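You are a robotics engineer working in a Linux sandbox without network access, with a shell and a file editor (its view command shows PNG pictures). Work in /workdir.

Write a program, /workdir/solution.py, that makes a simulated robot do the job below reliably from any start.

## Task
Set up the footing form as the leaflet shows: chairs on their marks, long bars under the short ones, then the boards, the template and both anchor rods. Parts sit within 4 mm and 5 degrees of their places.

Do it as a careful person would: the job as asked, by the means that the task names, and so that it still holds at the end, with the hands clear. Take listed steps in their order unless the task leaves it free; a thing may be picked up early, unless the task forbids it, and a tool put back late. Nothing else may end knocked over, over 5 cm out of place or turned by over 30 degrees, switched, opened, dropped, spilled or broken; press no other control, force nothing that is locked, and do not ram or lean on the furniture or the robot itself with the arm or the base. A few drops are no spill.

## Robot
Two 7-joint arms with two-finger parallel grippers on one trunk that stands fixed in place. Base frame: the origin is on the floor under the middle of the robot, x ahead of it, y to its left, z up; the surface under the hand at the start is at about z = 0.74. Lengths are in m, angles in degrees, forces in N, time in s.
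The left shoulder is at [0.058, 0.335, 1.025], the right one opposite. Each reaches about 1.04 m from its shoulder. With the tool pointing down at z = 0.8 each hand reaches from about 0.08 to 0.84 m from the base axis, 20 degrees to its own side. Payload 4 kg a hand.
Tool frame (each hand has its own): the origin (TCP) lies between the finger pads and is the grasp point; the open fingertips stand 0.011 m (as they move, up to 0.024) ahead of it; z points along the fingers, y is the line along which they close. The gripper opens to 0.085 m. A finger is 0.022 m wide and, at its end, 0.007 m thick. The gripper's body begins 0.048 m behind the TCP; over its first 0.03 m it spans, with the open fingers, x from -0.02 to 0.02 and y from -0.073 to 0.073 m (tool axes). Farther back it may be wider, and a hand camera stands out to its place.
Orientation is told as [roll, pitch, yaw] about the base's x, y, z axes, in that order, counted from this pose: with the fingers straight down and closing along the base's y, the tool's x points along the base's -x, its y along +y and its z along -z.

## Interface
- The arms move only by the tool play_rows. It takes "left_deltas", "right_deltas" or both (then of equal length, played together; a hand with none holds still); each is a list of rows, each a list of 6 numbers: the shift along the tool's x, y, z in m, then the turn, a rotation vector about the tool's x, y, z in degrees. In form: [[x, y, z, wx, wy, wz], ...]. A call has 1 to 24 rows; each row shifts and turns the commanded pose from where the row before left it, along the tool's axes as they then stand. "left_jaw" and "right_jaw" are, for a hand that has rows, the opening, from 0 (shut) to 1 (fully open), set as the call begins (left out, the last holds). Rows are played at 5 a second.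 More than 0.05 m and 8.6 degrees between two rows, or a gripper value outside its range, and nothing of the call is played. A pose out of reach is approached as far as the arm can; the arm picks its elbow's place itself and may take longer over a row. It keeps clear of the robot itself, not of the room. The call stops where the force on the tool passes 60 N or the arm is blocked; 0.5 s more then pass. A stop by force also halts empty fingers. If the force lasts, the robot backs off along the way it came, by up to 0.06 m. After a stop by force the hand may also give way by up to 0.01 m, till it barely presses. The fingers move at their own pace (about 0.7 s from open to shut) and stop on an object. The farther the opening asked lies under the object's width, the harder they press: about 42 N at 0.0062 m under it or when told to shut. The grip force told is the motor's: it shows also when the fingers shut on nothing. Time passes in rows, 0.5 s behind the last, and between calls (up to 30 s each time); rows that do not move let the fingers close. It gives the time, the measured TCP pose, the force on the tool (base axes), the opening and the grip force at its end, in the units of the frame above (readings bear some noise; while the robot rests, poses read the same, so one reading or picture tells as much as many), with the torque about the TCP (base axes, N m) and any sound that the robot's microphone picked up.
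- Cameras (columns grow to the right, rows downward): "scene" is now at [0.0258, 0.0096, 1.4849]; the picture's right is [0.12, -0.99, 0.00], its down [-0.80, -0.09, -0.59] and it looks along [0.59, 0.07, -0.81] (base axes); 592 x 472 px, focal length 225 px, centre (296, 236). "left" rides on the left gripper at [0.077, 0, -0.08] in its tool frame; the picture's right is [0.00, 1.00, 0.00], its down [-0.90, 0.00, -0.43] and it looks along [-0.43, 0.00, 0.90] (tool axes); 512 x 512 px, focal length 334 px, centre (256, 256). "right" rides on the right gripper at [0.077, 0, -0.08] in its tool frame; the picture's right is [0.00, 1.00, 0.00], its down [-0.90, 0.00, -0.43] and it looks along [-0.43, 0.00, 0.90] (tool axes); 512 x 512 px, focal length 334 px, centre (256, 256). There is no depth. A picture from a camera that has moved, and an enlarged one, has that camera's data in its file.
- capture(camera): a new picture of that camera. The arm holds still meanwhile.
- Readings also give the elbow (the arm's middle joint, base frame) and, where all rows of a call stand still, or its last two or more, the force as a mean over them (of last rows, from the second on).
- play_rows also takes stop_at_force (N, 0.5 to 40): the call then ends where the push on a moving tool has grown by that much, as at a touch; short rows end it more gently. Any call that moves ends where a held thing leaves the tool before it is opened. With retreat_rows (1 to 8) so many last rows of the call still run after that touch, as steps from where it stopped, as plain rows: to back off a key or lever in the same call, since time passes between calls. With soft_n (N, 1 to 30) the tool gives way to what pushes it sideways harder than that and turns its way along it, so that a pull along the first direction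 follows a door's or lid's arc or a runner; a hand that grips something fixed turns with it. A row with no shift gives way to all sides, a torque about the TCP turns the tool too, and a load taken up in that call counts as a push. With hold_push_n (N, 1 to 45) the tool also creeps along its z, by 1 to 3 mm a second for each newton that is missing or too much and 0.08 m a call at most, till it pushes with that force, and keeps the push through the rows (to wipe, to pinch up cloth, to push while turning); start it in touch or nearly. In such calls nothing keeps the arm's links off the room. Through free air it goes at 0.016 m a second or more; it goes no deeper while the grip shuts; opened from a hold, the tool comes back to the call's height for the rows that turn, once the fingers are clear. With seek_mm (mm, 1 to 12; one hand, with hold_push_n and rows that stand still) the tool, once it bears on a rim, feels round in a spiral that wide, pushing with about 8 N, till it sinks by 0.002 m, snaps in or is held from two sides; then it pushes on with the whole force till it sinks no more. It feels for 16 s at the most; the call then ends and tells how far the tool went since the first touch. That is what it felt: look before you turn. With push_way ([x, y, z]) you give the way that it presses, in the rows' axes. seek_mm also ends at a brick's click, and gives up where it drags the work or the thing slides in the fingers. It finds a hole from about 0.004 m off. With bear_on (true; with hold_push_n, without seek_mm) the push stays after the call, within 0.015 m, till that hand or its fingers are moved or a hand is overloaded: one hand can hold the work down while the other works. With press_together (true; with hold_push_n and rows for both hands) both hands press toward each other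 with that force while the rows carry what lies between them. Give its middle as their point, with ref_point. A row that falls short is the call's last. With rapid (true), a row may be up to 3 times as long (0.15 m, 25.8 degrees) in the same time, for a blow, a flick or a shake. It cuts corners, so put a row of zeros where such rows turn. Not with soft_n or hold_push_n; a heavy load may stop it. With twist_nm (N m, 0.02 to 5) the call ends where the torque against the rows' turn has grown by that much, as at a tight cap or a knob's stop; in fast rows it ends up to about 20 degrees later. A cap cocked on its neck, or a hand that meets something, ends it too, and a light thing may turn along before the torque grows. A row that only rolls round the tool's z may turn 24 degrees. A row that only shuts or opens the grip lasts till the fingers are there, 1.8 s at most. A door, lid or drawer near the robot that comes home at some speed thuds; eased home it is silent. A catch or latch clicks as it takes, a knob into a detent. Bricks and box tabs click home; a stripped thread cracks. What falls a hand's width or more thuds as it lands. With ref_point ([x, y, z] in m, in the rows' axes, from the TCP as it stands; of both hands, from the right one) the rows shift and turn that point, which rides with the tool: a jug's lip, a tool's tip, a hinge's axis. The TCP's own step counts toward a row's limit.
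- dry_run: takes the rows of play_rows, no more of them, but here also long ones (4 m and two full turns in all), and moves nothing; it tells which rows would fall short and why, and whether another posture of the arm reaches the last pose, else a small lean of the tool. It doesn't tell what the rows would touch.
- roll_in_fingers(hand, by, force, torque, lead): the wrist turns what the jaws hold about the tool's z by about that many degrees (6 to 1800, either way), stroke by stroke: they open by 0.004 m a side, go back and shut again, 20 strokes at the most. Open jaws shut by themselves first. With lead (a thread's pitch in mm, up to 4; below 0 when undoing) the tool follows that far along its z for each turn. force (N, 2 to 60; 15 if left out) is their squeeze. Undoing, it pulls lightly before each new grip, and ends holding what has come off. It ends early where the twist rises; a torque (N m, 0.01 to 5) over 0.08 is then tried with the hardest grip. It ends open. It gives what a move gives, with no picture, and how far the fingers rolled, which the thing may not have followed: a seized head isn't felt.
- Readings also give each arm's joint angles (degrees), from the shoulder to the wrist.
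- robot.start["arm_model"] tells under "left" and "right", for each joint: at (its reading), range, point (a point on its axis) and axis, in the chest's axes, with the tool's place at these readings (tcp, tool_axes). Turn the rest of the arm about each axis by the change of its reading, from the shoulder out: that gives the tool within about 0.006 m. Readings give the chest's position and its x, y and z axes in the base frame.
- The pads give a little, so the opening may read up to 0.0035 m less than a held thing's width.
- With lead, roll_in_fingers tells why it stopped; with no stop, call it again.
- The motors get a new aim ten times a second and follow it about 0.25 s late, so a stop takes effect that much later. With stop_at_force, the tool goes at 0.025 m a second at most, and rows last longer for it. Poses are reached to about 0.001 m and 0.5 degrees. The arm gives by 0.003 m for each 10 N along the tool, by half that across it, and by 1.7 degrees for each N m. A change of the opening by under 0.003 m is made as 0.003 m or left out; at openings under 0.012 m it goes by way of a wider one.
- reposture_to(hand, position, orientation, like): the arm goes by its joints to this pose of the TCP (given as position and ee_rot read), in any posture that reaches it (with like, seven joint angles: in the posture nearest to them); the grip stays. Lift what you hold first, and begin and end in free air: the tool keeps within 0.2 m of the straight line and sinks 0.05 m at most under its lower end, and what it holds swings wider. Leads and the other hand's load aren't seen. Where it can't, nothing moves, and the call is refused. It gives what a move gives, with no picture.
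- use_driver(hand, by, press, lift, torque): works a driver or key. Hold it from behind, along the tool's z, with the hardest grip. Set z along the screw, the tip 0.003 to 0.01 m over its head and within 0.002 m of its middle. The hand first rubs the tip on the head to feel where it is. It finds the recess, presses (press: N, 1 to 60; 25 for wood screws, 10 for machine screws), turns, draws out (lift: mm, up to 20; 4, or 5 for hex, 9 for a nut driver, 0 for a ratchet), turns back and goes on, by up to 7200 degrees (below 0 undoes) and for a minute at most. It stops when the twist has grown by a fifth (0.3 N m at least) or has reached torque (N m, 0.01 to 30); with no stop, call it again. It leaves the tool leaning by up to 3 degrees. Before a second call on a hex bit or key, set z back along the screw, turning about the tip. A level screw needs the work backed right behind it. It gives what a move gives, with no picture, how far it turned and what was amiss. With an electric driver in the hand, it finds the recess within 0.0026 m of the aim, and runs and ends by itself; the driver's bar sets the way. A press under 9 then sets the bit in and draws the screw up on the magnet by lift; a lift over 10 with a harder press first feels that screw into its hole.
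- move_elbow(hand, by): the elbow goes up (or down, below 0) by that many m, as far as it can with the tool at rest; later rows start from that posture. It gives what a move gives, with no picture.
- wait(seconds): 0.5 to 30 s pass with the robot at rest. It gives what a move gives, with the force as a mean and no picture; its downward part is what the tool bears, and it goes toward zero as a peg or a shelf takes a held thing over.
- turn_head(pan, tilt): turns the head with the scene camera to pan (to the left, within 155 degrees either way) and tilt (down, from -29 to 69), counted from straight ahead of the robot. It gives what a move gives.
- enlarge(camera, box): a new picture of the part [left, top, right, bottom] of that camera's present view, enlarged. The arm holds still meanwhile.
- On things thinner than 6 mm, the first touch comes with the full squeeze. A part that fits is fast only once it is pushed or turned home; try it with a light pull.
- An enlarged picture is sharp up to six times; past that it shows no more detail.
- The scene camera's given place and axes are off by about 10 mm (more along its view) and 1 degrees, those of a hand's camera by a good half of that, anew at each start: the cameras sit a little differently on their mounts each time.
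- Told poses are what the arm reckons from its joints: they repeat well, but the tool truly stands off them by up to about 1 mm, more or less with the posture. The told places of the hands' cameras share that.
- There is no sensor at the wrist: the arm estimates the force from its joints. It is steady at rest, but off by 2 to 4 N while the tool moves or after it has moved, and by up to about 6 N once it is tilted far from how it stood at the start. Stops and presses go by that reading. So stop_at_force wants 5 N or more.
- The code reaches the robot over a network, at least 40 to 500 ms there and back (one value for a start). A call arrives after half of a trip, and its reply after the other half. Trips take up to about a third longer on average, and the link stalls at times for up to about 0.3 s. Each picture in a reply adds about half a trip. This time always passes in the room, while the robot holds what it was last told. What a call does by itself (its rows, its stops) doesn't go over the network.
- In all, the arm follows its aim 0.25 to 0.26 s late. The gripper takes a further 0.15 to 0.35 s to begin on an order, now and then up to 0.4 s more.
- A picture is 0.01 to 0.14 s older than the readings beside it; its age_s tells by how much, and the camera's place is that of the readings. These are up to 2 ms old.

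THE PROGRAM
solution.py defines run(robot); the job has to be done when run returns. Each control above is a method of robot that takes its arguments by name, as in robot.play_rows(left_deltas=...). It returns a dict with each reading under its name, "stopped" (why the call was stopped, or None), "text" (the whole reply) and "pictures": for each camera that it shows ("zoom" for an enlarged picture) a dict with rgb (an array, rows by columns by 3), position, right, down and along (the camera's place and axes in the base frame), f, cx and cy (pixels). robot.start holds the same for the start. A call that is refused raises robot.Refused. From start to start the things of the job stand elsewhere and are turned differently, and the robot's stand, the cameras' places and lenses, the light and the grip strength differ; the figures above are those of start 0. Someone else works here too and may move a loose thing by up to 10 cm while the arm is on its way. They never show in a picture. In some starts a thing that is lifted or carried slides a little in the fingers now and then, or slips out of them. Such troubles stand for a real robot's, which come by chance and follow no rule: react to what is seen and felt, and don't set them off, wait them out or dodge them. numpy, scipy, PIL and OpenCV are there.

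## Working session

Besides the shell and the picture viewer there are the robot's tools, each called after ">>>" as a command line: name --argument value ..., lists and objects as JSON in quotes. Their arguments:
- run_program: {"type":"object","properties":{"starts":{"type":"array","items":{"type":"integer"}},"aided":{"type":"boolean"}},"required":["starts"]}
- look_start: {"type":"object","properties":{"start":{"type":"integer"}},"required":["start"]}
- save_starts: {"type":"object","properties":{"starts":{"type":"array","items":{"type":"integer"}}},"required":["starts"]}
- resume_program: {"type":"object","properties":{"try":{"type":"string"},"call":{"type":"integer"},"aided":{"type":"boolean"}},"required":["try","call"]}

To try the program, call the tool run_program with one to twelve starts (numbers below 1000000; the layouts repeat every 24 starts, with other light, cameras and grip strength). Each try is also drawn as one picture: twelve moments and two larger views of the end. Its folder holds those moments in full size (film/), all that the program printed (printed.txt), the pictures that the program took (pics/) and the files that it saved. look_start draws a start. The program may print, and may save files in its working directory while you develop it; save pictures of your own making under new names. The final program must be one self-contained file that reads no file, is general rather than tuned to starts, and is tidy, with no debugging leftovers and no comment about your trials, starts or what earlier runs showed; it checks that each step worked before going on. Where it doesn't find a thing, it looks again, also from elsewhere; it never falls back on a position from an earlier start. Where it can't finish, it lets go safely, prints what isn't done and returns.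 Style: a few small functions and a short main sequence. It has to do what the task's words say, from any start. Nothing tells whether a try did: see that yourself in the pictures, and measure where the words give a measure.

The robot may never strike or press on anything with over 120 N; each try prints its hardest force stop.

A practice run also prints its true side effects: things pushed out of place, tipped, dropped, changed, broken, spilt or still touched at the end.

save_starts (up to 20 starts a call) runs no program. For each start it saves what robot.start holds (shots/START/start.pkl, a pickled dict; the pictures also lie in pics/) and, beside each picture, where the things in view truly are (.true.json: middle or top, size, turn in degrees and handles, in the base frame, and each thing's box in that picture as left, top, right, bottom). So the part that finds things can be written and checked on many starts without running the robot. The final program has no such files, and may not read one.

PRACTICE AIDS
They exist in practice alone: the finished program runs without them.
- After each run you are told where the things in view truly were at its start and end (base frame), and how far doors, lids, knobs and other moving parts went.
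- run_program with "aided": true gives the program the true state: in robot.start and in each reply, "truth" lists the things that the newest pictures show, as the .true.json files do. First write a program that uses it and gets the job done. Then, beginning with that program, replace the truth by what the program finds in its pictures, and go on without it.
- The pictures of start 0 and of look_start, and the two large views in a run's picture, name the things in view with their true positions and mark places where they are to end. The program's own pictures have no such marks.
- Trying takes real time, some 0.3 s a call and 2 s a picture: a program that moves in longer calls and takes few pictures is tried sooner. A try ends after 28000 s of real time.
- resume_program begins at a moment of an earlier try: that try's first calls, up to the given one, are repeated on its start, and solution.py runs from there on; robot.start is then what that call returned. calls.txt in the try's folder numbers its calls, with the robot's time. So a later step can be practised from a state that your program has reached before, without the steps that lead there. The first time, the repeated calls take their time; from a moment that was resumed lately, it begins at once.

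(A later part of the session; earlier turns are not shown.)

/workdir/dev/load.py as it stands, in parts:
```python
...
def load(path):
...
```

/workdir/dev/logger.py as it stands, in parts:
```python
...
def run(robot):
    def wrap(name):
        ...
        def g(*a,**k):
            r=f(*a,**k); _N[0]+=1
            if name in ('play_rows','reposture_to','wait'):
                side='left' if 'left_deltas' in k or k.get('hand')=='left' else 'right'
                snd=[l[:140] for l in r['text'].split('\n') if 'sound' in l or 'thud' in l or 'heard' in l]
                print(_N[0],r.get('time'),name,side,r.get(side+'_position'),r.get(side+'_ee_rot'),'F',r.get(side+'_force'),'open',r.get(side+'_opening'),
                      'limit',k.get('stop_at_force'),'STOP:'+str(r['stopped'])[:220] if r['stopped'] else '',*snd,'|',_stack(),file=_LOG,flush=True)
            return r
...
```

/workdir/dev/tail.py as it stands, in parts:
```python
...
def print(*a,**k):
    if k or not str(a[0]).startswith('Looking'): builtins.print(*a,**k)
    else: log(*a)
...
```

```bash
cd /workdir && cat > dev/peek.py <<'EOF'
def run(robot):
    r = robot.start
    print(r.get("time"), r.get("stopped"))
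    for s in ("left", "right"):
        print(s, r[s + "_position"], r[s + "_ee_rot"], r[s + "_force"], r[s + "_opening"], r[s + "_joint angles"], r[s + "_elbow"])
EOF
cp dev/peek.py solution.py
awk 'NR>=593 {printf "%s %s %s; ", $1,$2,substr($4,1,4)}' runs/028_start190/calls.txt
```

```text
593 821.9 capt; 594 824.5 play; 595 826.1 play; 596 826.2 capt; 597 827.6 play; 598 827.7 capt; 599 829.9 play; 600 830.0 capt; 601 832.2 play; 602 833.8 play; 603 833.9 capt; 604 836.4 play; 605 836.5 capt; 606 838.5 play; 607 843.4 play; 608 845.0 play; 609 847.4 play; 610 848.6 play; 611 848.6 capt; 612 850.6 play; 613 851.4 play; 614 851.5 capt; 615 853.0 play; 616 853.2 capt; 617 854.7 play; 618 854.8 capt; 619 857.6 play; 620 857.7 capt; 621 860.0 play; 622 861.6 play; 623 861.7 capt; 624 862.5 play; 625 864.1 play; 626 864.9 play; 627 864.9 capt; 628 866.2 play; 629 869.6 play; 630 870.4 play; 631 870.5 enla; 632 870.6 enla; 633 870.8 enla; 634 877.4 play; 635 878.4 play; 636 878.5 capt; 637 882.0 play; 638 882.8 play; 639 882.9 capt; 640 888.3 play; 641 889.7 play; 642 889.8 capt; 643 890.8 play; 644 894.4 play; 645 922.6 play; 646 923.6 play; 647 923.7 capt; 648 927.2 play; 649 928.0 play; 650 928.1 capt; 651 933.5 play; 652 934.9 play; 653 935.0 capt; 654 936.1 play; 655 940.7 play; 656 944.2 play; 657 946.0 play; 658 946.1 capt; 659 949.5 play; 660 950.5 play; 661 950.5 capt; 662 956.0 play; 663 957.4 play; 664 957.5 capt; 665 958.6 play; 666 963.3 play; 667 990.7 dry_; 668 992.7 play; 669 994.2 play; 670 994.4 capt; 671 994.6 dry_; 672 995.9 play; 673 996.0 capt; 674 996.2 dry_; 675 997.6 play; 676 998.4 play; 677 999.2 play; 678 1001.6 play; 679 1003.7 play; 680 1005.1 play; 681 1005.9 play; 682 1007.8 play; 683 1011.8 play; 684 1013.3 play; 685 1013.4 capt; 686 1013.6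 enla; 687 1014.8 play; 688 1017.2 play; 689 1018.6 play; 690 1020.2 play; 691 1021.8 play; 692 1022.8 play; 693 1024.4 play; 694 1024.5 capt; 695 1024.7 enla; 696 1027.1 play; 697 1031.0 play; 698 1031.1 dry_; 699 1035.5 play; 700 1036.9 play; 701 1037.0 capt; 702 1037.8 dry_; 703 1038.8 play; 704 1038.9 capt; 705 1039.7 dry_; 706 1041.7 play; 707 1042.5 play; 708 1043.3 play; 709 1045.7 play; 710 1047.3 play; 711 1048.5 play; 712 1049.3 play; 713 1050.9 play; 714 1056.1 play; 715 1056.9 play; 716 1057.0 capt; 717 1057.1 enla; 718 1058.5 play; 719 1058.6 capt; 720 1058.8 enla; 721 1060.2 play; 722 1065.6 play; 723 1068.0 play; 724 1069.8 play; 725 1071.4 play; 726 1073.6 play; 727 1074.4 play; 728 1079.2 play; 729 1079.3 capt; 730 1079.5 enla; 731 1081.0 dry_; 732 1084.1 play; 733 1085.3 play; 734 1085.4 capt; 735 1086.2 dry_; 736 1087.0 play; 737 1088.0 play; 738 1088.1 capt; 739 1088.8 dry_; 740 1090.6 play; 741 1091.4 play; 742 1094.5 play; 743 1096.1 play; 744 1097.4 play; 745 1098.4 play; 746 1100.0 play; 747 1105.5 play; 748 1106.5 play; 749 1107.3 play; 750 1107.4 capt; 751 1107.5 enla; 752 1109.1 play; 753 1114.5 play; 754 1116.9 play; 755 1118.7 play; 756 1120.3 play; 757 1121.9 play; 758 1122.7 play; 759 1127.4 play; 760 1127.5 capt; 761 1127.7 enla; 762 1129.2 play; 763 1133.5 play; 764 1135.0 play; 765 1136.0 play; 766 1137.8 play; 767 1139.6 play; 768 1140.6 play; 769 1140.7 capt; 770 1142.5 play; 771 1143.3 play; 772 1143.4 capt; 773 1145.6 play; 774 1147.1 play; 775 1147.2 capt; 776 1148.8 play; 777 1149.6 play; 778 1149.7 capt; 779 1152.5 play; 780 1152.6 capt; 781 1155.0 play; 782 1156.6 play; 783 1156.7 capt; 784 1157.9 play; 785 1161.1 play; 786 1161.9 play; 787 1164.1 play; 788 1165.1 play; 789 1165.2 capt; 790 1167.0 play; 791 1167.8 play; 792 1167.9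 capt; 793 1169.4 play; 794 1169.7 capt; 795 1171.1 play; 796 1171.9 play; 797 1172.0 capt; 798 1174.2 play; 799 1175.0 play; 800 1175.1 capt; 801 1177.5 play; 802 1178.3 play; 803 1178.5 capt; 804 1179.3 play; 805 1180.8 play; 806 1180.8 capt; 807 1181.9 play; 808 1186.2 play; 809 1187.8 play; 810 1187.9 enla; 811 1188.0 enla; 812 1188.2 enla; 813 1219.0 play; 814 1220.9 play; 815 1221.0 capt; 816 1224.5 play; 817 1225.3 play; 818 1225.4 capt; 819 1230.8 play; 820 1232.2 play; 821 1232.3 capt; 822 1234.3 play; 823 1237.8 play; 824 1238.6 play; 825 1242.7 play; 826 1244.5 play; 827 1244.6 capt; 828 1248.0 play; 829 1248.8 play; 830 1248.9 capt; 831 1254.5 play; 832 1256.1 play; 833 1256.2 capt; 834 1258.2 play; 835 1262.3 play; 836 1263.8 play; 837 1293.8 play; 838 1294.8 play; 
```

>>> resume_program --try "028_start190" --call 586 --aided true

```text
start 190: the program ran to its end; ended at 810 s after 0 calls; force stops 1, the hardest at 60 N; side effects: none; picture: runs/030_start190/film.png
truly, at the start (base frame, m): casting board middle [0.648, 0.046, 0.753], turned 0.0 degrees; bar chair middle [0.593, -0.458, 0.77], turned -70.0 degrees; bar chair middle [0.801, -0.215, 0.77], turned 73.0 degrees; bar chair middle [0.513, -0.431, 0.77], turned -50.0 degrees; bar chair middle [0.844, -0.435, 0.77], turned -53.0 degrees; long rebar middle [0.58, -0.173, 0.759], turned -3.0 degrees; long rebar middle [0.576, -0.257, 0.759], turned -3.0 degrees; short rebar middle [0.438, -0.168, 0.746], turned 89.0 degrees; short rebar middle [0.574, -0.299, 0.759], turned -3.0 degrees; short form board middle [0.606, 0.272, 0.792], turned -3.0 degrees; short form board middle [0.652, 0.326, 0.792], turned 1.0 degrees; long form board middle [0.651, 0.376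, 0.784], turned -2.0 degrees; long form board middle [0.643, 0.434, 0.784], turned -5.0 degrees; anchor template middle [0.625, 0.595, 0.749], turned -171.0 degrees; anchor rod middle [0.703, -0.433, 0.753], turned -2.0 degrees; anchor rod middle [0.778, -0.286, 0.753], turned 5.0 degrees
truly, at the end (base frame, m): casting board middle [0.648, 0.046, 0.753], turned 0.0 degrees; bar chair middle [0.723, -0.004, 0.782], turned -90.0 degrees; bar chair middle [0.724, 0.096, 0.782], turned 89.0 degrees; bar chair middle [0.574, 0.096, 0.782], turned 0.0 degrees; bar chair middle [0.573, -0.004, 0.782], turned -90.0 degrees; long rebar middle [0.648, -0.003, 0.788], turned 0.0 degrees; long rebar middle [0.65, 0.096, 0.788], turned 0.0 degrees; short rebar middle [0.723, 0.045, 0.801], turned 90.0 degrees; short rebar middle [0.574, 0.047, 0.801], turned 90.0 degrees; short form board middle [0.785, 0.045, 0.804], turned -90.0 degrees; short form board middle [0.512, 0.047, 0.804], turned -90.0 degrees; long form board middle [0.649, 0.156, 0.796], turned 0.0 degrees; long form board middle [0.648, -0.066, 0.796], turned 180.0 degrees; anchor template middle [0.628, 0.588, 0.749], turned -174.0 degrees; anchor rod middle [0.703, -0.433, 0.753], turned -2.0 degrees; anchor rod middle [0.622, -0.46, 0.753], turned -21.0 degrees
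810.2 None
left [0.6214, 0.5943, 0.8065] [0.1, 15.0, -170.9] [0.7, -1.3, -0.1] 0.0565 [-30.7, 47.2, -5.0, 84.1, -2.0, 34.6, 20.1] [0.3221, 0.4922, 1.3112]
right [0.4512, -0.6006, 1.0399] [-0.1, -0.1, 151.5] [1.4, 0.5, 1.8] 0.0853 [-3.8, 28.6, 51.4, 79.0, -22.2, 82.8, 25.9] [0.2651, -0.3509, 1.3919]
```

>>> resume_program --try "028_start190" --call 452 --aided true

```text
start 190: the program ran to its end; ended at 607 s after 0 calls; force stops 1, the hardest at 60 N; side effects: none; picture: runs/031_start190/film.png
truly, at the start (base frame, m): casting board middle [0.648, 0.046, 0.753], turned 0.0 degrees; bar chair middle [0.593, -0.458, 0.77], turned -70.0 degrees; bar chair middle [0.801, -0.215, 0.77], turned 73.0 degrees; bar chair middle [0.513, -0.431, 0.77], turned -50.0 degrees; bar chair middle [0.844, -0.435, 0.77], turned -53.0 degrees; long rebar middle [0.58, -0.173, 0.759], turned -3.0 degrees; long rebar middle [0.576, -0.257, 0.759], turned -3.0 degrees; short rebar middle [0.438, -0.168, 0.746], turned 89.0 degrees; short rebar middle [0.574, -0.299, 0.759], turned -3.0 degrees; short form board middle [0.606, 0.272, 0.792], turned -3.0 degrees; short form board middle [0.652, 0.326, 0.792], turned 1.0 degrees; long form board middle [0.651, 0.376, 0.784], turned -2.0 degrees; long form board middle [0.643, 0.434, 0.784], turned -5.0 degrees; anchor template middle [0.625, 0.595, 0.749], turned -171.0 degrees; anchor rod middle [0.703, -0.433, 0.753], turned -2.0 degrees; anchor rod middle [0.778, -0.286, 0.753], turned 5.0 degrees
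truly, at the end (base frame, m): casting board middle [0.648, 0.046, 0.753], turned 0.0 degrees; bar chair middle [0.723, -0.004, 0.782], turned -90.0 degrees; bar chair middle [0.724, 0.096, 0.782], turned 89.0 degrees; bar chair middle [0.574, 0.096, 0.782], turned 0.0 degrees; bar chair middle [0.573, -0.004, 0.782], turned -90.0 degrees; long rebar middle [0.648, -0.003, 0.788], turned 0.0 degrees; long rebar middle [0.65, 0.096, 0.788], turned 0.0 degrees; short rebar middle [0.723, 0.045, 0.801], turned 90.0 degrees; short rebar middle [0.574, 0.047, 0.801], turned 90.0 degrees; short form board middle [0.784, 0.045, 0.804], turned -91.0 degrees; short form board middle [0.513, 0.047, 0.804], turned -90.0 degrees; long form board middle [0.65, 0.157, 0.796], turned -1.0 degrees; long form board middle [0.642, 0.488, 0.749], turned -5.0 degrees; anchor template middle [0.625, 0.595, 0.749], turned -171.0 degrees; anchor rod middle [0.703, -0.433, 0.753], turned -2.0 degrees; anchor rod middle [0.622, -0.46, 0.753], turned -21.0 degrees
606.7 None
left [0.6415, 0.4326, 0.9746] [-0.2, 14.9, 174.3] [0.5, -0.6, 0.1] 0.0367 [-33.2, 36.5, -36.9, 78.1, 21.8, 57.7, 1.0] [0.2631, 0.4712, 1.3652]
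right [0.45, -0.6001, 1.0398] [0.1, 0.0, 151.2] [-0.6, 0.7, 2.4] 0.0853 [-4.4, 28.0, 49.7, 79.4, -21.1, 82.2, 24.8] [0.2601, -0.3529, 1.3939]
```

```bash
cd /workdir && wc -l solution.py sol_027.py && cat src/*.py | cmp - sol_027.py && echo "sol_027 intact"; ls runs | tail -3; awk 'NR>=378 && NR<=459 {printf "%s %s %s; ", $1,$2,substr($4,1,4)}' runs/028_start190/calls.txt
```

```text
     5 solution.py
  2320 sol_027.py
  2325 total
sol_027 intact
029_start191
030_start190
031_start190
378 518.7 dry_; 379 520.3 play; 380 521.1 play; 381 524.5 play; 382 526.1 play; 383 527.3 play; 384 528.0 play; 385 529.3 play; 386 533.1 play; 387 534.2 play; 388 534.3 capt; 389 534.4 enla; 390 536.0 play; 391 536.1 capt; 392 536.2 enla; 393 537.2 play; 394 538.9 play; 395 540.3 play; 396 541.9 play; 397 543.5 play; 398 545.1 play; 399 546.1 play; 400 548.9 play; 401 549.0 capt; 402 549.1 enla; 403 550.0 dry_; 404 552.9 play; 405 554.6 play; 406 554.7 capt; 407 555.0 dry_; 408 555.8 play; 409 556.7 play; 410 556.8 capt; 411 557.1 dry_; 412 558.7 play; 413 560.2 play; 414 563.0 play; 415 564.4 play; 416 566.0 play; 417 566.8 play; 418 568.1 play; 419 569.7 play; 420 569.8 capt; 421 569.9 enla; 422 571.3 play; 423 571.4 capt; 424 571.6 enla; 425 572.6 play; 426 577.4 play; 427 579.1 play; 428 580.7 wait; 429 582.1 play; 430 583.5 play; 431 585.1 play; 432 586.7 play; 433 587.7 play; 434 589.4 play; 435 589.5 capt; 436 589.6 enla; 437 590.4 dry_; 438 592.2 play; 439 593.4 play; 440 593.5 capt; 441 593.7 dry_; 442 594.5 play; 443 594.6 capt; 444 594.9 dry_; 445 596.6 play; 446 597.4 play; 447 600.5 play; 448 601.9 play; 449 603.1 play; 450 603.9 play; 451 605.1 play; 452 606.7 play; 453 607.7 play; 454 610.5 play; 455 612.8 play; 456 613.8 play; 457 616.2 play; 458 617.4 play; 459 617.5 capt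; 
```

>>> resume_program --try "028_start190" --call 450 --aided true

```text
start 190: the program ran to its end; ended at 604 s after 0 calls; force stops 1, the hardest at 60 N; side effects: form board4 is still touched; picture: runs/032_start190/film.png
truly, at the start (base frame, m): casting board middle [0.648, 0.046, 0.753], turned 0.0 degrees; bar chair middle [0.593, -0.458, 0.77], turned -70.0 degrees; bar chair middle [0.801, -0.215, 0.77], turned 73.0 degrees; bar chair middle [0.513, -0.431, 0.77], turned -50.0 degrees; bar chair middle [0.844, -0.435, 0.77], turned -53.0 degrees; long rebar middle [0.58, -0.173, 0.759], turned -3.0 degrees; long rebar middle [0.576, -0.257, 0.759], turned -3.0 degrees; short rebar middle [0.438, -0.168, 0.746], turned 89.0 degrees; short rebar middle [0.574, -0.299, 0.759], turned -3.0 degrees; short form board middle [0.606, 0.272, 0.792], turned -3.0 degrees; short form board middle [0.652, 0.326, 0.792], turned 1.0 degrees; long form board middle [0.651, 0.376, 0.784], turned -2.0 degrees; long form board middle [0.643, 0.434, 0.784], turned -5.0 degrees; anchor template middle [0.625, 0.595, 0.749], turned -171.0 degrees; anchor rod middle [0.703, -0.433, 0.753], turned -2.0 degrees; anchor rod middle [0.778, -0.286, 0.753], turned 5.0 degrees
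truly, at the end (base frame, m): casting board middle [0.648, 0.046, 0.753], turned 0.0 degrees; bar chair middle [0.723, -0.004, 0.782], turned -90.0 degrees; bar chair middle [0.724, 0.096, 0.782], turned 89.0 degrees; bar chair middle [0.574, 0.096, 0.782], turned 0.0 degrees; bar chair middle [0.573, -0.004, 0.782], turned -90.0 degrees; long rebar middle [0.648, -0.003, 0.788], turned 0.0 degrees; long rebar middle [0.65, 0.096, 0.788], turned 0.0 degrees; short rebar middle [0.723, 0.045, 0.801], turned 90.0 degrees; short rebar middle [0.574, 0.047, 0.801], turned 90.0 degrees; short form board middle [0.784, 0.045, 0.804], turned -91.0 degrees; short form board middle [0.513, 0.047, 0.804], turned -90.0 degrees; long form board middle [0.65, 0.157, 0.796], turned -1.0 degrees; long form board middle [0.644, 0.433, 0.814], turned -5.0 degrees; anchor template middle [0.625, 0.595, 0.749], turned -171.0 degrees; anchor rod middle [0.703, -0.433, 0.753], turned -2.0 degrees; anchor rod middle [0.622, -0.46, 0.753], turned -21.0 degrees
603.9 None
left [0.6415, 0.4333, 0.8574] [-0.1, 14.8, 174.3] [-0.2, 0.0, -2.9] 0.0192 [-30.8, 43.7, -31.3, 87.7, 26.8, 41.0, -3.1] [0.3048, 0.4832, 1.331]
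right [0.4503, -0.5997, 1.0401] [0.1, 0.0, 151.2] [-1.0, 0.5, 2.8] 0.0853 [-4.4, 28.0, 49.7, 79.4, -21.1, 82.2, 24.8] [0.2602, -0.353, 1.3941]
```

>>> resume_program --try "028_start190" --call 425 --aided true

```text
start 190: the program ran to its end; ended at 573 s after 0 calls; force stops 1, the hardest at 60 N; side effects: form board3 is still touched; picture: runs/033_start190/film.png
truly, at the start (base frame, m): casting board middle [0.648, 0.046, 0.753], turned 0.0 degrees; bar chair middle [0.593, -0.458, 0.77], turned -70.0 degrees; bar chair middle [0.801, -0.215, 0.77], turned 73.0 degrees; bar chair middle [0.513, -0.431, 0.77], turned -50.0 degrees; bar chair middle [0.844, -0.435, 0.77], turned -53.0 degrees; long rebar middle [0.58, -0.173, 0.759], turned -3.0 degrees; long rebar middle [0.576, -0.257, 0.759], turned -3.0 degrees; short rebar middle [0.438, -0.168, 0.746], turned 89.0 degrees; short rebar middle [0.574, -0.299, 0.759], turned -3.0 degrees; short form board middle [0.606, 0.272, 0.792], turned -3.0 degrees; short form board middle [0.652, 0.326, 0.792], turned 1.0 degrees; long form board middle [0.651, 0.376, 0.784], turned -2.0 degrees; long form board middle [0.643, 0.434, 0.784], turned -5.0 degrees; anchor template middle [0.625, 0.595, 0.749], turned -171.0 degrees; anchor rod middle [0.703, -0.433, 0.753], turned -2.0 degrees; anchor rod middle [0.778, -0.286, 0.753], turned 5.0 degrees
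truly, at the end (base frame, m): casting board middle [0.648, 0.046, 0.753], turned 0.0 degrees; bar chair middle [0.723, -0.004, 0.782], turned -90.0 degrees; bar chair middle [0.724, 0.096, 0.782], turned 89.0 degrees; bar chair middle [0.574, 0.096, 0.782], turned 0.0 degrees; bar chair middle [0.573, -0.004, 0.782], turned -90.0 degrees; long rebar middle [0.648, -0.003, 0.788], turned 0.0 degrees; long rebar middle [0.65, 0.096, 0.788], turned 0.0 degrees; short rebar middle [0.723, 0.045, 0.801], turned 90.0 degrees; short rebar middle [0.574, 0.047, 0.801], turned 90.0 degrees; short form board middle [0.783, 0.045, 0.804], turned -90.0 degrees; short form board middle [0.511, 0.046, 0.804], turned -90.0 degrees; long form board middle [0.648, 0.157, 0.89], turned 0.0 degrees; long form board middle [0.643, 0.434, 0.784], turned -5.0 degrees; anchor template middle [0.625, 0.595, 0.749], turned -171.0 degrees; anchor rod middle [0.703, -0.433, 0.753], turned -2.0 degrees; anchor rod middle [0.622, -0.46, 0.753], turned -21.0 degrees
572.6 None
left [0.6455, 0.1576, 0.9334] [0.0, 15.3, 179.4] [-0.2, -1.0, -2.2] 0.0192 [2.9, 39.3, -28.3, 78.3, 29.0, 54.6, -37.4] [0.3238, 0.3232, 1.352]
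right [0.4503, -0.5997, 1.0401] [0.1, 0.0, 151.2] [-0.2, 0.5, 3.2] 0.0853 [-4.3, 28.0, 49.8, 79.4, -21.1, 82.2, 24.8] [0.2602, -0.353, 1.3941]
```

```bash
cd /workdir && python3 - <<'EOF'
L=[l.split() for l in open('runs/028_start190/calls.txt')]
t0=0; line=''
for n,t,_,name in L[:426]:
    t=float(t)
    if int(n)>=78:
        line+=f"{n}:{name[:2]}{t-t0:.1f} "
        if name=='enlarge' and len(line)>120: print(line); line=''
    t0=t
print(line)
EOF
echo; awk '$1>=335 && $1<=400' runs/029_start190/log.txt | cut -c1-200 | sed 's/play_rows //; s/limit None//; s/play<<genexpr><//' | head -50
```

```text
78:pl1.4 79:ca0.1 80:dr0.3 81:pl0.8 82:pl1.0 83:ca0.1 84:dr0.2 85:pl1.6 86:pl0.9 87:pl3.4 88:pl2.1 89:pl1.2 90:pl1.3 91:pl1.0 92:pl2.2 93:pl1.0 94:ca0.1 95:en0.2 
96:pl1.2 97:pl1.6 98:pl1.4 99:pl1.6 100:pl1.4 101:pl1.0 102:pl2.2 103:ca0.1 104:en0.1 105:dr0.4 106:pl3.2 107:pl1.0 108:ca0.1 109:dr0.2 110:pl0.8 111:pl1.0 112:ca0.1 113:dr0.2 114:pl1.6 115:pl0.9 116:pl3.3 117:pl2.1 118:pl1.2 119:pl0.8 120:pl1.8 121:pl3.5 122:pl1.8 123:ca0.1 124:en0.1 
125:pl1.4 126:pl1.7 127:pl1.4 128:pl1.6 129:pl1.6 130:pl1.0 131:pl1.9 132:pl0.8 133:ca0.1 134:en0.2 135:dr0.3 136:pl3.4 137:pl1.0 138:ca0.1 139:dr0.3 140:pl0.9 141:ca0.1 142:dr0.3 143:pl1.6 144:pl0.7 145:pl3.4 146:pl1.6 147:pl1.2 148:pl0.8 149:pl1.0 150:pl3.2 151:pl1.1 152:ca0.1 153:en0.2 
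154:pl1.1 155:pl1.6 156:pl1.4 157:pl1.6 158:pl1.5 159:pl1.0 160:pl2.2 161:ca0.1 162:en0.2 163:dr0.4 164:pl3.4 165:pl0.9 166:ca0.1 167:dr0.3 168:pl0.8 169:pl1.0 170:ca0.1 171:dr0.2 172:pl1.6 173:pl1.6 174:pl1.5 175:pl3.2 176:pl1.4 177:pl1.2 178:pl0.9 179:pl1.1 180:pl3.8 181:pl1.7 182:ca0.1 183:en0.1 
184:pl1.3 185:pl1.7 186:pl1.4 187:pl2.4 188:pl1.6 189:pl1.1 190:pl2.2 191:ca0.1 192:en0.2 193:dr1.8 194:pl2.0 195:pl1.0 196:ca0.1 197:dr0.3 198:pl0.8 199:pl1.0 200:ca0.1 201:dr0.3 202:pl1.6 203:pl0.8 204:pl2.4 205:pl1.6 206:pl1.4 207:pl0.9 208:pl1.0 209:pl2.2 210:pl0.8 211:ca0.1 212:en0.2 
213:pl1.9 214:pl3.3 215:pl1.4 216:pl1.6 217:pl2.2 218:pl1.1 219:pl2.0 220:ca0.1 221:en0.1 222:dr2.7 223:pl2.7 224:pl1.0 225:ca0.1 226:dr0.9 227:pl1.0 228:ca0.0 229:dr0.9 230:pl1.8 231:pl0.8 232:pl3.2 233:pl1.6 234:pl1.1 235:pl0.8 236:pl1.0 237:pl1.6 238:pl0.8 239:ca0.1 240:en0.2 
241:pl1.3 242:pl3.2 243:pl1.4 244:pl1.6 245:pl1.9 246:pl1.0 247:pl1.8 248:ca0.1 249:en0.1 250:pl2.8 251:pl3.4 252:dr0.1 253:pl5.2 254:pl2.1 255:ca0.1 256:dr0.3 257:pl0.8 258:pl1.0 259:ca0.1 260:dr0.3 261:pl2.0 262:pl2.0 263:pl1.6 264:pl1.2 265:pl0.8 266:pl1.2 267:pl2.9 268:pl0.8 269:ca0.1 270:en0.2 
271:pl1.3 272:pl2.6 273:pl1.6 274:pl2.3 275:pl1.8 276:pl1.0 277:pl2.9 278:ca0.1 279:en0.2 280:pl2.8 281:pl4.1 282:dr0.1 283:pl3.0 284:pl2.2 285:ca0.1 286:dr0.8 287:pl0.8 288:pl1.0 289:ca0.0 290:dr0.8 291:pl2.0 292:pl0.8 293:pl2.4 294:pl1.6 295:pl1.2 296:pl0.8 297:pl1.3 298:pl4.1 299:pl0.8 300:ca0.1 301:en0.1 
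302:pl1.2 303:pl2.4 304:pl1.4 305:pl1.6 306:pl1.8 307:pl1.0 308:pl2.6 309:ca0.1 310:en0.1 311:dr4.9 312:pl2.6 313:pl1.0 314:ca0.1 315:dr0.8 316:pl1.0 317:ca0.1 318:dr0.7 319:pl2.0 320:pl0.9 321:pl1.0 322:pl0.8 323:pl2.4 324:pl1.6 325:pl1.2 326:pl1.3 327:pl0.8 328:pl1.9 329:pl1.1 330:ca0.1 331:pl2.4 332:pl1.4 333:pl1.6 334:pl1.8 335:pl3.2 336:pl1.6 337:dr0.0 338:pl2.6 339:pl2.4 340:ca0.1 341:dr0.3 342:pl0.8 343:pl0.8 344:ca0.1 345:dr0.3 346:pl1.8 347:pl0.8 348:pl0.8 349:pl2.6 350:pl1.6 351:pl1.2 352:pl0.8 353:pl2.3 354:pl4.5 355:pl1.2 356:ca0.1 357:en0.1 
358:pl1.7 359:ca0.1 360:en0.2 361:pl1.0 362:pl1.7 363:pl2.2 364:pl1.8 365:pl1.6 366:pl2.0 367:pl1.2 368:pl3.4 369:ca0.1 370:en0.1 
371:dr1.2 372:pl1.9 373:pl1.2 374:ca0.1 375:dr0.2 376:pl0.8 377:ca0.1 378:dr0.3 379:pl1.6 380:pl0.8 381:pl3.4 382:pl1.6 383:pl1.2 384:pl0.7 385:pl1.3 386:pl3.8 387:pl1.1 388:ca0.1 389:en0.1 
390:pl1.6 391:ca0.1 392:en0.1 393:pl1.0 394:pl1.7 395:pl1.4 396:pl1.6 397:pl1.6 398:pl1.6 399:pl1.0 400:pl2.8 401:ca0.1 402:en0.1 
403:dr0.9 404:pl2.9 405:pl1.7 406:ca0.1 407:dr0.3 408:pl0.8 409:pl0.9 410:ca0.1 411:dr0.3 412:pl1.6 413:pl1.5 414:pl2.8 415:pl1.4 416:pl1.6 417:pl0.8 418:pl1.3 419:pl1.6 420:ca0.1 421:en0.1 
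422:pl1.4 423:ca0.1 424:en0.2 425:pl1.0 426:pl4.8 

337 484.8 right [0.618, -0.02, 1.0408] [-0.2, 25.1, -150.6] F [0.9, -0.5, 0.7] open 0.0853   | move<travel<park<make_way<choose_plan
338 488.4 right [0.4494, -0.6004, 1.0396] [-0.2, 0.1, 151.5] F [-0.3, -0.9, 1.2] open 0.0853   | move<travel<park<make_way<choose_plan
339 489.3 right [0.4498, -0.6001, 1.0398] [-0.2, 0.2, 151.5] F [-0.2, -1.0, 1.0] open 0.0853   | move<travel<park<make_way<choose_plan
341 494.5 left [0.4406, -0.1649, 1.0404] [-0.2, 15.1, 89.2] F [-0.9, -0.6, 1.7] open 0.0853   | move<travel<approach<move_part<fill
342 496.7 left [0.4393, -0.1655, 0.8685] [0.0, 14.9, 89.2] F [0.0, 1.0, 0.4] open 0.0853   | move<travel<approach<move_part<fill
345 497.9 left [0.4395, -0.1667, 0.8686] [0.0, 14.9, 89.2] F [-0.5, 0.7, 0.0] open 0.0853   | move<travel<approach<move_part<fill
346 498.9 left [0.4384, -0.1676, 0.7986] [0.0, 15.0, 89.2] F [-0.9, -1.1, 1.5] open 0.0853   | move<travel<approach<move_part<fill
349 501.1 left [0.4384, -0.1671, 0.7986] [0.0, 14.9, 89.2] F [-0.7, -1.0, 1.0] open 0.0307   | play<set_jaws<pick_up<move_part<fill<build<_run_code
350 503.1 left [0.4388, -0.167, 0.7683] [0.0, 14.9, 89.2] F [0.1, -0.2, 0.3] open 0.0307 limit 8  | move<pick_up<move_part<fill<build
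351 504.5 left [0.4387, -0.167, 0.7685] [0.0, 14.9, 89.2] F [-0.1, -0.1, 0.6] open 0.0127   | play<set_jaws<pick_up<move_part<fill<build<_run_code
352 505.9 left [0.4388, -0.1672, 0.781] [0.0, 14.9, 89.2] F [-1.0, 0.1, -1.7] open 0.0127   | move<pick_up<move_part<fill<build
353 506.6 left [0.439, -0.1671, 0.7981] [0.0, 14.9, 89.3] F [-1.3, -0.9, -1.8] open 0.0127   | move<pick_up<move_part<fill<build
354 507.6 left [0.4391, -0.1667, 0.8831] [0.1, 14.8, 89.3] F [-1.1, -1.2, -2.6] open 0.0127   | move<travel<insert<<lambda><move_part
355 509.9 left [0.7206, 0.0457, 0.8818] [-10.1, 15.0, 87.0] F [-0.2, -0.6, -1.3] open 0.0127   | move<travel<insert<<lambda><move_part
356 511.4 left [0.7201, 0.0459, 0.8615] [-10.2, 14.8, 87.0] F [0.3, 0.1, -1.2] open 0.0127   | move<travel<insert<<lambda><move_part
359 513.7 left [0.7197, 0.0468, 0.8428] [-10.2, 14.8, 87.0] F [0.0, -0.4, -1.2] open 0.0127   | move<line_up<insert<<lambda><move_part
360 516.1 left [0.7199, 0.0458, 0.8224] [-10.3, 14.8, 87.5] F [-1.3, 0.1, 2.4] open 0.0127 limit 8  | move<sink<lower<insert<<lambda>
361 517.7 left [0.7194, 0.0464, 0.8203] [-10.3, 14.3, 87.5] F [-0.9, -0.9, 0.1] open 0.0312   | play<set_jaws<let_go<insert<<lambda><move_part<fill
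362 520.0 left [0.7194, 0.0456, 0.8688] [-10.2, 14.3, 87.5] F [-0.9, -0.1, -0.5] open 0.0307   | move<let_go<insert<<lambda><move_part
363 521.8 left [0.7193, 0.0456, 0.8687] [-10.2, 14.3, 87.5] F [-1.0, -0.1, -0.5] open 0.0853   | play<set_jaws<let_go<insert<<lambda><move_part<fill
364 522.8 left [0.7188, 0.0455, 0.9563] [-10.2, 14.3, 87.5] F [0.3, -0.8, 0.1] open 0.0853   | move<travel<go_look<inspect<fill
365 525.6 left [0.6932, 0.0567, 0.9564] [0.0, 25.1, 156.5] F [0.7, -1.8, 1.2] open 0.0853   | move<travel<go_look<inspect<fill
368 529.1 left [0.693, 0.0554, 1.0393] [0.0, 25.0, 156.3] F [0.4, -1.1, -0.6] open 0.0853   | move<travel<park<make_way<choose_plan
369 532.6 left [0.4486, 0.5997, 1.0401] [0.1, 0.2, -151.5] F [-0.5, 0.0, -0.5] open 0.0853   | move<travel<park<make_way<choose_plan
370 533.4 left [0.4493, 0.599, 1.0403] [0.1, 0.2, -151.0] F [-0.3, -0.1, -0.8] open 0.0853   | move<travel<park<make_way<choose_plan
372 536.4 right [0.5687, -0.2969, 1.0397] [10.5, 14.5, 179.3] F [0.2, 0.1, 1.6] open 0.0853   | move<travel<approach<move_part<fill
373 538.6 right [0.5686, -0.2953, 0.8818] [10.5, 14.5, 179.3] F [-0.7, 0.3, 0.6] open 0.0853   | move<travel<approach<move_part<fill
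376 540.3 right [0.5733, -0.2955, 0.8817] [10.5, 15.0, 179.3] F [0.4, 0.0, 0.9] open 0.0853   | move<travel<approach<move_part<fill
377 541.3 right [0.5729, -0.2957, 0.8107] [10.5, 14.7, 179.2] F [0.9, 0.1, 0.2] open 0.0853   | move<travel<approach<move_part<fill
380 544.0 right [0.5728, -0.2954, 0.8112] [10.4, 14.8, 179.2] F [0.9, -0.2, 0.4] open 0.0245   | play<set_jaws<pick_up<move_part<fill<build<_run_code
381 544.8 right [0.5733, -0.2955, 0.8212] [10.4, 14.8, 179.3] F [0.4, 0.5, -0.8] open 0.0245   | move<travel<pick_up<move_part<fill
382 547.2 right [0.5729, -0.2958, 0.7808] [10.4, 14.7, 179.3] F [-0.9, 0.4, 1.8] open 0.0245 limit 8  | move<pick_up<move_part<fill<build
383 548.8 right [0.573, -0.2959, 0.781] [10.5, 14.8, 179.3] F [-0.8, 0.4, 2.4] open 0.0125   | play<set_jaws<pick_up<move_part<fill<build<_run_code
384 550.0 right [0.5733, -0.2963, 0.7928] [10.4, 14.7, 179.2] F [1.3, 0.5, -0.1] open 0.0125   | move<pick_up<move_part<fill<build
385 550.8 right [0.5723, -0.2966, 0.8106] [10.4, 14.7, 179.3] F [0.9, 0.3, -0.8] open 0.0125   | move<pick_up<move_part<fill<build
386 552.5 right [0.5725, -0.297, 0.8928] [10.4, 14.7, 179.3] F [1.7, 0.6, 0.0] open 0.0125   | move<travel<insert<<lambda><move_part
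387 556.5 right [0.5729, 0.0456, 0.8921] [0.3, 15.3, -90.3] F [0.2, 0.6, 1.4] open 0.0125   | move<travel<insert<<lambda><move_part
388 557.5 right [0.5738, 0.0458, 0.864] [0.4, 15.3, -90.1] F [-0.2, 1.5, 1.6] open 0.0125   | move<travel<insert<<lambda><move_part
391 559.6 right [0.5737, 0.0447, 0.8438] [0.3, 15.2, -90.2] F [-0.4, 0.1, 0.1] open 0.0125   | move<line_up<insert<<lambda><move_part
392 562.0 right [0.5739, 0.0458, 0.8223] [0.3, 14.9, -89.9] F [0.9, 0.6, 2.8] open 0.0125 limit 8  | move<sink<lower<insert<<lambda>
393 563.4 right [0.5739, 0.0458, 0.8224] [0.3, 14.9, -89.9] F [1.1, 0.6, 2.6] open 0.0307   | play<set_jaws<let_go<insert<<lambda><move_part<fill
394 565.7 right [0.5739, 0.0454, 0.872] [0.3, 14.9, -89.9] F [0.6, -0.3, 1.6] open 0.0307   | move<let_go<insert<<lambda><move_part
395 567.7 right [0.5738, 0.0455, 0.872] [0.3, 14.9, -89.9] F [0.6, -0.2, 1.6] open 0.0853   | play<set_jaws<let_go<insert<<lambda><move_part<fill
396 568.7 right [0.5737, 0.0458, 0.9559] [0.4, 14.9, -89.8] F [1.1, -1.7, 3.7] open 0.0853   | move<travel<go_look<inspect<fill
397 571.3 right [0.5462, 0.0268, 0.9553] [0.2, 24.9, -143.2] F [1.8, 1.3, 1.3] open 0.0853   | move<travel<go_look<inspect<fill
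```

>>> resume_program --try "028_start190" --call 310 --aided true

```text
start 190: the program ran to its end; ended at 432 s after 0 calls; force stops 0; side effects: none; picture: runs/034_start190/film.png
truly, at the start (base frame, m): casting board middle [0.648, 0.046, 0.753], turned 0.0 degrees; bar chair middle [0.593, -0.458, 0.77], turned -70.0 degrees; bar chair middle [0.801, -0.215, 0.77], turned 73.0 degrees; bar chair middle [0.513, -0.431, 0.77], turned -50.0 degrees; bar chair middle [0.844, -0.435, 0.77], turned -53.0 degrees; long rebar middle [0.58, -0.173, 0.759], turned -3.0 degrees; long rebar middle [0.576, -0.257, 0.759], turned -3.0 degrees; short rebar middle [0.438, -0.168, 0.746], turned 89.0 degrees; short rebar middle [0.574, -0.299, 0.759], turned -3.0 degrees; short form board middle [0.606, 0.272, 0.792], turned -3.0 degrees; short form board middle [0.652, 0.326, 0.792], turned 1.0 degrees; long form board middle [0.651, 0.376, 0.784], turned -2.0 degrees; long form board middle [0.643, 0.434, 0.784], turned -5.0 degrees; anchor template middle [0.625, 0.595, 0.749], turned -171.0 degrees; anchor rod middle [0.703, -0.433, 0.753], turned -2.0 degrees; anchor rod middle [0.778, -0.286, 0.753], turned 5.0 degrees
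truly, at the end (base frame, m): casting board middle [0.648, 0.046, 0.753], turned 0.0 degrees; bar chair middle [0.723, -0.004, 0.782], turned -90.0 degrees; bar chair middle [0.724, 0.096, 0.782], turned 89.0 degrees; bar chair middle [0.574, 0.096, 0.782], turned 0.0 degrees; bar chair middle [0.573, -0.004, 0.782], turned -90.0 degrees; long rebar middle [0.648, -0.003, 0.788], turned 0.0 degrees; long rebar middle [0.65, 0.096, 0.788], turned 0.0 degrees; short rebar middle [0.723, 0.045, 0.801], turned 90.0 degrees; short rebar middle [0.574, 0.047, 0.801], turned 90.0 degrees; short form board middle [0.606, 0.272, 0.792], turned -3.0 degrees; short form board middle [0.652, 0.326, 0.792], turned 1.0 degrees; long form board middle [0.651, 0.376, 0.784], turned -2.0 degrees; long form board middle [0.643, 0.434, 0.784], turned -5.0 degrees; anchor template middle [0.625, 0.595, 0.749], turned -171.0 degrees; anchor rod middle [0.703, -0.433, 0.753], turned -2.0 degrees; bar rest middle [0.577, -0.236, 0.751], turned -93.0 degrees
432.3 None
left [0.4509, 0.5993, 1.0405] [0.1, 0.2, -151.6] [1.0, -0.1, 0.4] 0.0853 [-50.4, 25.3, -24.7, 77.4, 10.4, 79.3, -2.5] [0.1688, 0.4712, 1.406]
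right [0.5481, 0.0273, 0.9559] [-0.3, 24.8, -143.7] [2.5, 0.2, 0.7] 0.0853 [56.0, 30.7, 31.0, 92.0, -28.2, 38.8, 23.1] [0.1872, -0.153, 1.3851]
```

>>> resume_program --try "028_start190" --call 363 --aided true

```text
start 190: the program ran to its end; ended at 506 s after 0 calls; force stops 0; side effects: form board1 is still touched; picture: runs/035_start190/film.png
truly, at the start (base frame, m): casting board middle [0.648, 0.046, 0.753], turned 0.0 degrees; bar chair middle [0.593, -0.458, 0.77], turned -70.0 degrees; bar chair middle [0.801, -0.215, 0.77], turned 73.0 degrees; bar chair middle [0.513, -0.431, 0.77], turned -50.0 degrees; bar chair middle [0.844, -0.435, 0.77], turned -53.0 degrees; long rebar middle [0.58, -0.173, 0.759], turned -3.0 degrees; long rebar middle [0.576, -0.257, 0.759], turned -3.0 degrees; short rebar middle [0.438, -0.168, 0.746], turned 89.0 degrees; short rebar middle [0.574, -0.299, 0.759], turned -3.0 degrees; short form board middle [0.606, 0.272, 0.792], turned -3.0 degrees; short form board middle [0.652, 0.326, 0.792], turned 1.0 degrees; long form board middle [0.651, 0.376, 0.784], turned -2.0 degrees; long form board middle [0.643, 0.434, 0.784], turned -5.0 degrees; anchor template middle [0.625, 0.595, 0.749], turned -171.0 degrees; anchor rod middle [0.703, -0.433, 0.753], turned -2.0 degrees; anchor rod middle [0.778, -0.286, 0.753], turned 5.0 degrees
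truly, at the end (base frame, m): casting board middle [0.648, 0.046, 0.753], turned 0.0 degrees; bar chair middle [0.723, -0.004, 0.782], turned -90.0 degrees; bar chair middle [0.724, 0.096, 0.782], turned 89.0 degrees; bar chair middle [0.574, 0.096, 0.782], turned 0.0 degrees; bar chair middle [0.573, -0.004, 0.782], turned -90.0 degrees; long rebar middle [0.648, -0.003, 0.788], turned 0.0 degrees; long rebar middle [0.65, 0.096, 0.788], turned 0.0 degrees; short rebar middle [0.723, 0.045, 0.801], turned 90.0 degrees; short rebar middle [0.574, 0.047, 0.801], turned 90.0 degrees; short form board middle [0.785, 0.048, 0.805], turned -90.0 degrees; short form board middle [0.652, 0.326, 0.792], turned 1.0 degrees; long form board middle [0.651, 0.376, 0.784], turned -2.0 degrees; long form board middle [0.643, 0.434, 0.784], turned -5.0 degrees; anchor template middle [0.625, 0.595, 0.749], turned -171.0 degrees; anchor rod middle [0.703, -0.433, 0.753], turned -2.0 degrees; anchor rod middle [0.621, -0.46, 0.753], turned -21.0 degrees
505.6 None
left [0.7845, 0.0819, 0.8453] [-0.7, 36.9, 89.5] [-1.8, -0.5, 6.2] 0.0187 [0.0, 82.0, -56.4, 14.8, 19.4, 82.0, 80.7] [0.4758, 0.3382, 1.089]
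right [0.4506, -0.5993, 1.0378] [-0.1, 0.1, 151.6] [-1.9, 0.3, 3.6] 0.0853 [-3.8, 28.2, 50.8, 79.8, -21.8, 81.9, 25.7] [0.2622, -0.351, 1.3931]
```

>>> resume_program --try "028_start190" --call 365 --aided true

```text
start 190: the program ran to its end; ended at 510 s after 0 calls; force stops 0; side effects: none; picture: runs/036_start190/film.png
truly, at the start (base frame, m): casting board middle [0.648, 0.046, 0.753], turned 0.0 degrees; bar chair middle [0.593, -0.458, 0.77], turned -70.0 degrees; bar chair middle [0.801, -0.215, 0.77], turned 73.0 degrees; bar chair middle [0.513, -0.431, 0.77], turned -50.0 degrees; bar chair middle [0.844, -0.435, 0.77], turned -53.0 degrees; long rebar middle [0.58, -0.173, 0.759], turned -3.0 degrees; long rebar middle [0.576, -0.257, 0.759], turned -3.0 degrees; short rebar middle [0.438, -0.168, 0.746], turned 89.0 degrees; short rebar middle [0.574, -0.299, 0.759], turned -3.0 degrees; short form board middle [0.606, 0.272, 0.792], turned -3.0 degrees; short form board middle [0.652, 0.326, 0.792], turned 1.0 degrees; long form board middle [0.651, 0.376, 0.784], turned -2.0 degrees; long form board middle [0.643, 0.434, 0.784], turned -5.0 degrees; anchor template middle [0.625, 0.595, 0.749], turned -171.0 degrees; anchor rod middle [0.703, -0.433, 0.753], turned -2.0 degrees; anchor rod middle [0.778, -0.286, 0.753], turned 5.0 degrees
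truly, at the end (base frame, m): casting board middle [0.648, 0.046, 0.753], turned 0.0 degrees; bar chair middle [0.723, -0.004, 0.782], turned -90.0 degrees; bar chair middle [0.724, 0.096, 0.782], turned 89.0 degrees; bar chair middle [0.574, 0.096, 0.782], turned 0.0 degrees; bar chair middle [0.573, -0.004, 0.782], turned -90.0 degrees; long rebar middle [0.648, -0.003, 0.788], turned 0.0 degrees; long rebar middle [0.65, 0.096, 0.788], turned 0.0 degrees; short rebar middle [0.723, 0.045, 0.801], turned 90.0 degrees; short rebar middle [0.574, 0.047, 0.801], turned 90.0 degrees; short form board middle [0.785, 0.048, 0.804], turned -90.0 degrees; short form board middle [0.652, 0.326, 0.792], turned 1.0 degrees; long form board middle [0.651, 0.376, 0.784], turned -2.0 degrees; long form board middle [0.643, 0.434, 0.784], turned -5.0 degrees; anchor rod middle [0.703, -0.433, 0.753], turned -2.0 degrees; anchor rod middle [0.621, -0.46, 0.753], turned -21.0 degrees; footing leaflet middle [0.998, -0.046, 0.873], turned -83.0 degrees
509.8 None
left [0.7775, 0.0821, 0.8903] [-0.3, 36.9, 89.8] [-1.2, 0.5, 0.2] 0.0375 [-0.1, 78.3, -56.1, 14.9, 18.4, 85.0, 78.4] [0.4708, 0.3392, 1.115]
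right [0.4507, -0.5993, 1.0377] [-0.1, 0.1, 151.6] [-1.9, 0.3, 3.7] 0.0853 [-3.8, 28.2, 50.7, 79.8, -21.8, 81.9, 25.7] [0.2632, -0.351, 1.3931]
```

>>> resume_program --try "028_start190" --call 400 --aided true

```text
start 190: the program ran to its end; ended at 553 s after 0 calls; force stops 0; side effects: none; picture: runs/037_start190/film.png
truly, at the start (base frame, m): casting board middle [0.648, 0.046, 0.753], turned 0.0 degrees; bar chair middle [0.593, -0.458, 0.77], turned -70.0 degrees; bar chair middle [0.801, -0.215, 0.77], turned 73.0 degrees; bar chair middle [0.513, -0.431, 0.77], turned -50.0 degrees; bar chair middle [0.844, -0.435, 0.77], turned -53.0 degrees; long rebar middle [0.58, -0.173, 0.759], turned -3.0 degrees; long rebar middle [0.576, -0.257, 0.759], turned -3.0 degrees; short rebar middle [0.438, -0.168, 0.746], turned 89.0 degrees; short rebar middle [0.574, -0.299, 0.759], turned -3.0 degrees; short form board middle [0.606, 0.272, 0.792], turned -3.0 degrees; short form board middle [0.652, 0.326, 0.792], turned 1.0 degrees; long form board middle [0.651, 0.376, 0.784], turned -2.0 degrees; long form board middle [0.643, 0.434, 0.784], turned -5.0 degrees; anchor template middle [0.625, 0.595, 0.749], turned -171.0 degrees; anchor rod middle [0.703, -0.433, 0.753], turned -2.0 degrees; anchor rod middle [0.778, -0.286, 0.753], turned 5.0 degrees
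truly, at the end (base frame, m): casting board middle [0.648, 0.046, 0.753], turned 0.0 degrees; bar chair middle [0.723, -0.004, 0.782], turned -90.0 degrees; bar chair middle [0.724, 0.096, 0.782], turned 89.0 degrees; bar chair middle [0.574, 0.096, 0.782], turned 0.0 degrees; bar chair middle [0.573, -0.004, 0.782], turned -90.0 degrees; long rebar middle [0.648, -0.003, 0.788], turned 0.0 degrees; long rebar middle [0.65, 0.096, 0.788], turned 0.0 degrees; short rebar middle [0.723, 0.045, 0.801], turned 90.0 degrees; short rebar middle [0.574, 0.047, 0.801], turned 90.0 degrees; short form board middle [0.785, 0.048, 0.804], turned -90.0 degrees; short form board middle [0.513, 0.047, 0.804], turned -90.0 degrees; long form board middle [0.651, 0.376, 0.784], turned -2.0 degrees; long form board middle [0.643, 0.434, 0.784], turned -5.0 degrees; anchor template middle [0.625, 0.595, 0.749], turned -171.0 degrees; anchor rod middle [0.703, -0.433, 0.753], turned -2.0 degrees; anchor rod middle [0.621, -0.46, 0.753], turned -21.0 degrees
552.7 None
left [0.4858, 0.0655, 0.9476] [0.0, 25.0, 147.9] [0.1, 0.3, 0.1] 0.0853 [6.9, 20.8, -32.1, 110.7, 25.9, 28.5, -23.2] [0.2058, 0.3192, 1.419]
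right [0.4507, -0.5992, 1.0377] [-0.1, 0.1, 151.6] [-0.6, 0.3, 2.4] 0.0853 [-3.8, 28.2, 50.7, 79.8, -21.8, 81.9, 25.7] [0.2622, -0.351, 1.3931]
```

```bash
cd /workdir && cp sol_027.py solution.py; for d in runs/03[0-7]_start190; do echo $d $(wc -l < $d/calls.txt) "$(tail -1 $d/calls.txt)"; done; python3 - <<'EOF'
def T(p): return {int(l.split()[0]):(float(l.split()[1]),l.split()[3]) for l in open(p) if l.split()[0].isdigit()}
a=T('/workdir/runs/028_start190/calls.txt')
for r in ('037','033'):
    b=T(f'/workdir/runs/{r}_start190/calls.txt'); last=0
    print(r,len(b))
    for n in sorted(b):
        d=b[n][0]-a[n][0]
        if abs(d-last)>0.15: print('  ',n,a[n],b[n],round(d,1))
        last=d
EOF
python3 - <<'EOF'
import json,glob
for f in sorted(glob.glob('/workdir/runs/028_start190/pics/*.json')):
    n=int(f.split('/')[-1][:3])
    if 345<=n<=470 and 'zoom' not in f:
        j=json.load(open(f)); print(f.split('/')[-1],j['position'],j['along'])
EOF
```

```text
runs/030_start190 586 586 810.2 s play_rows
runs/031_start190 452 452 606.7 s play_rows
runs/032_start190 450 450 603.9 s play_rows
runs/033_start190 425 425 572.6 s play_rows
runs/034_start190 310 310 432.3 s enlarge
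runs/035_start190 363 363 505.6 s play_rows
runs/036_start190 365 365 509.8 s play_rows
runs/037_start190 400 400 552.7 s play_rows
037 400
   363 (502.7, 'play_rows') (505.6, 'play_rows') 2.9
   364 (504.5, 'play_rows') (508.2, 'play_rows') 3.7
   367 (509.3, 'play_rows') (512.8, 'play_rows') 3.5
   372 (516.0, 'play_rows') (519.7, 'play_rows') 3.7
   373 (517.2, 'play_rows') (520.7, 'play_rows') 3.5
   384 (528.0, 'play_rows') (531.7, 'play_rows') 3.7
   387 (534.2, 'play_rows') (537.7, 'play_rows') 3.5
   399 (546.1, 'play_rows') (549.8, 'play_rows') 3.7
033 425
349_right.json [0.578, 0.0479, 1.06] [-0.0136, -0.0038, -0.9999]
354_right.json [0.849, -0.2912, 0.9516] [-0.4278, -0.1446, -0.8922]
357_right.json [0.8562, -0.2902, 0.9022] [-0.4233, -0.1446, -0.8944]
371_right.json [0.6882, -0.4978, 0.9006] [-0.4421, 0.0543, -0.8954]
382_left.json [0.5896, 0.2739, 1.0067] [0.1639, -0.0098, -0.9864]
386_left.json [0.587, 0.2734, 0.9768] [0.1637, -0.0102, -0.9864]
399_left.json [0.7747, 0.0605, 1.0136] [0.0343, -0.1654, -0.9856]
402_left.json [0.7789, 0.0665, 0.9801] [0.0119, -0.1985, -0.9801]
412_left.json [0.784, 0.0422, 1.0645] [-0.0066, 0.0047, -1.0]
417_left.json [0.7025, 0.3269, 0.9854] [-0.1812, -0.0007, -0.9835]
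420_left.json [0.7019, 0.3269, 0.9651] [-0.1813, -0.0005, -0.9834]
432_left.json [0.5111, -0.0046, 0.9917] [0.0008, 0.1848, -0.9828]
435_left.json [0.5099, -0.0052, 0.9524] [-0.0011, 0.1846, -0.9828]
445_left.json [0.5122, 0.0468, 1.0642] [-0.0066, -0.0009, -1.0]
451_left.json [0.702, 0.3751, 0.9857] [-0.181, 0.0067, -0.9835]
455_left.json [0.7009, 0.3751, 0.9653] [-0.1812, 0.0047, -0.9834]
465_left.json [0.6985, 0.1554, 1.0507] [-0.1778, 0.0025, -0.984]
468_left.json [0.6971, 0.1571, 1.0319] [-0.1791, 0.0017, -0.9838]
```

```bash
cd /workdir && cat > dev/peek.py <<'EOF'
def run(robot):
    r = robot.start
    print(r.get("time"), r.get("stopped"))
    for s in ("left",):
        print(s, r[s + "_position"], r[s + "_ee_rot"], r[s + "_force"], r[s + "_moment"], r[s + "_opening"], r[s + "_joint angles"], r[s + "_elbow"])
    print(r["text"][:600])
EOF
cp dev/peek.py solution.py
```

```text
(no output)
```

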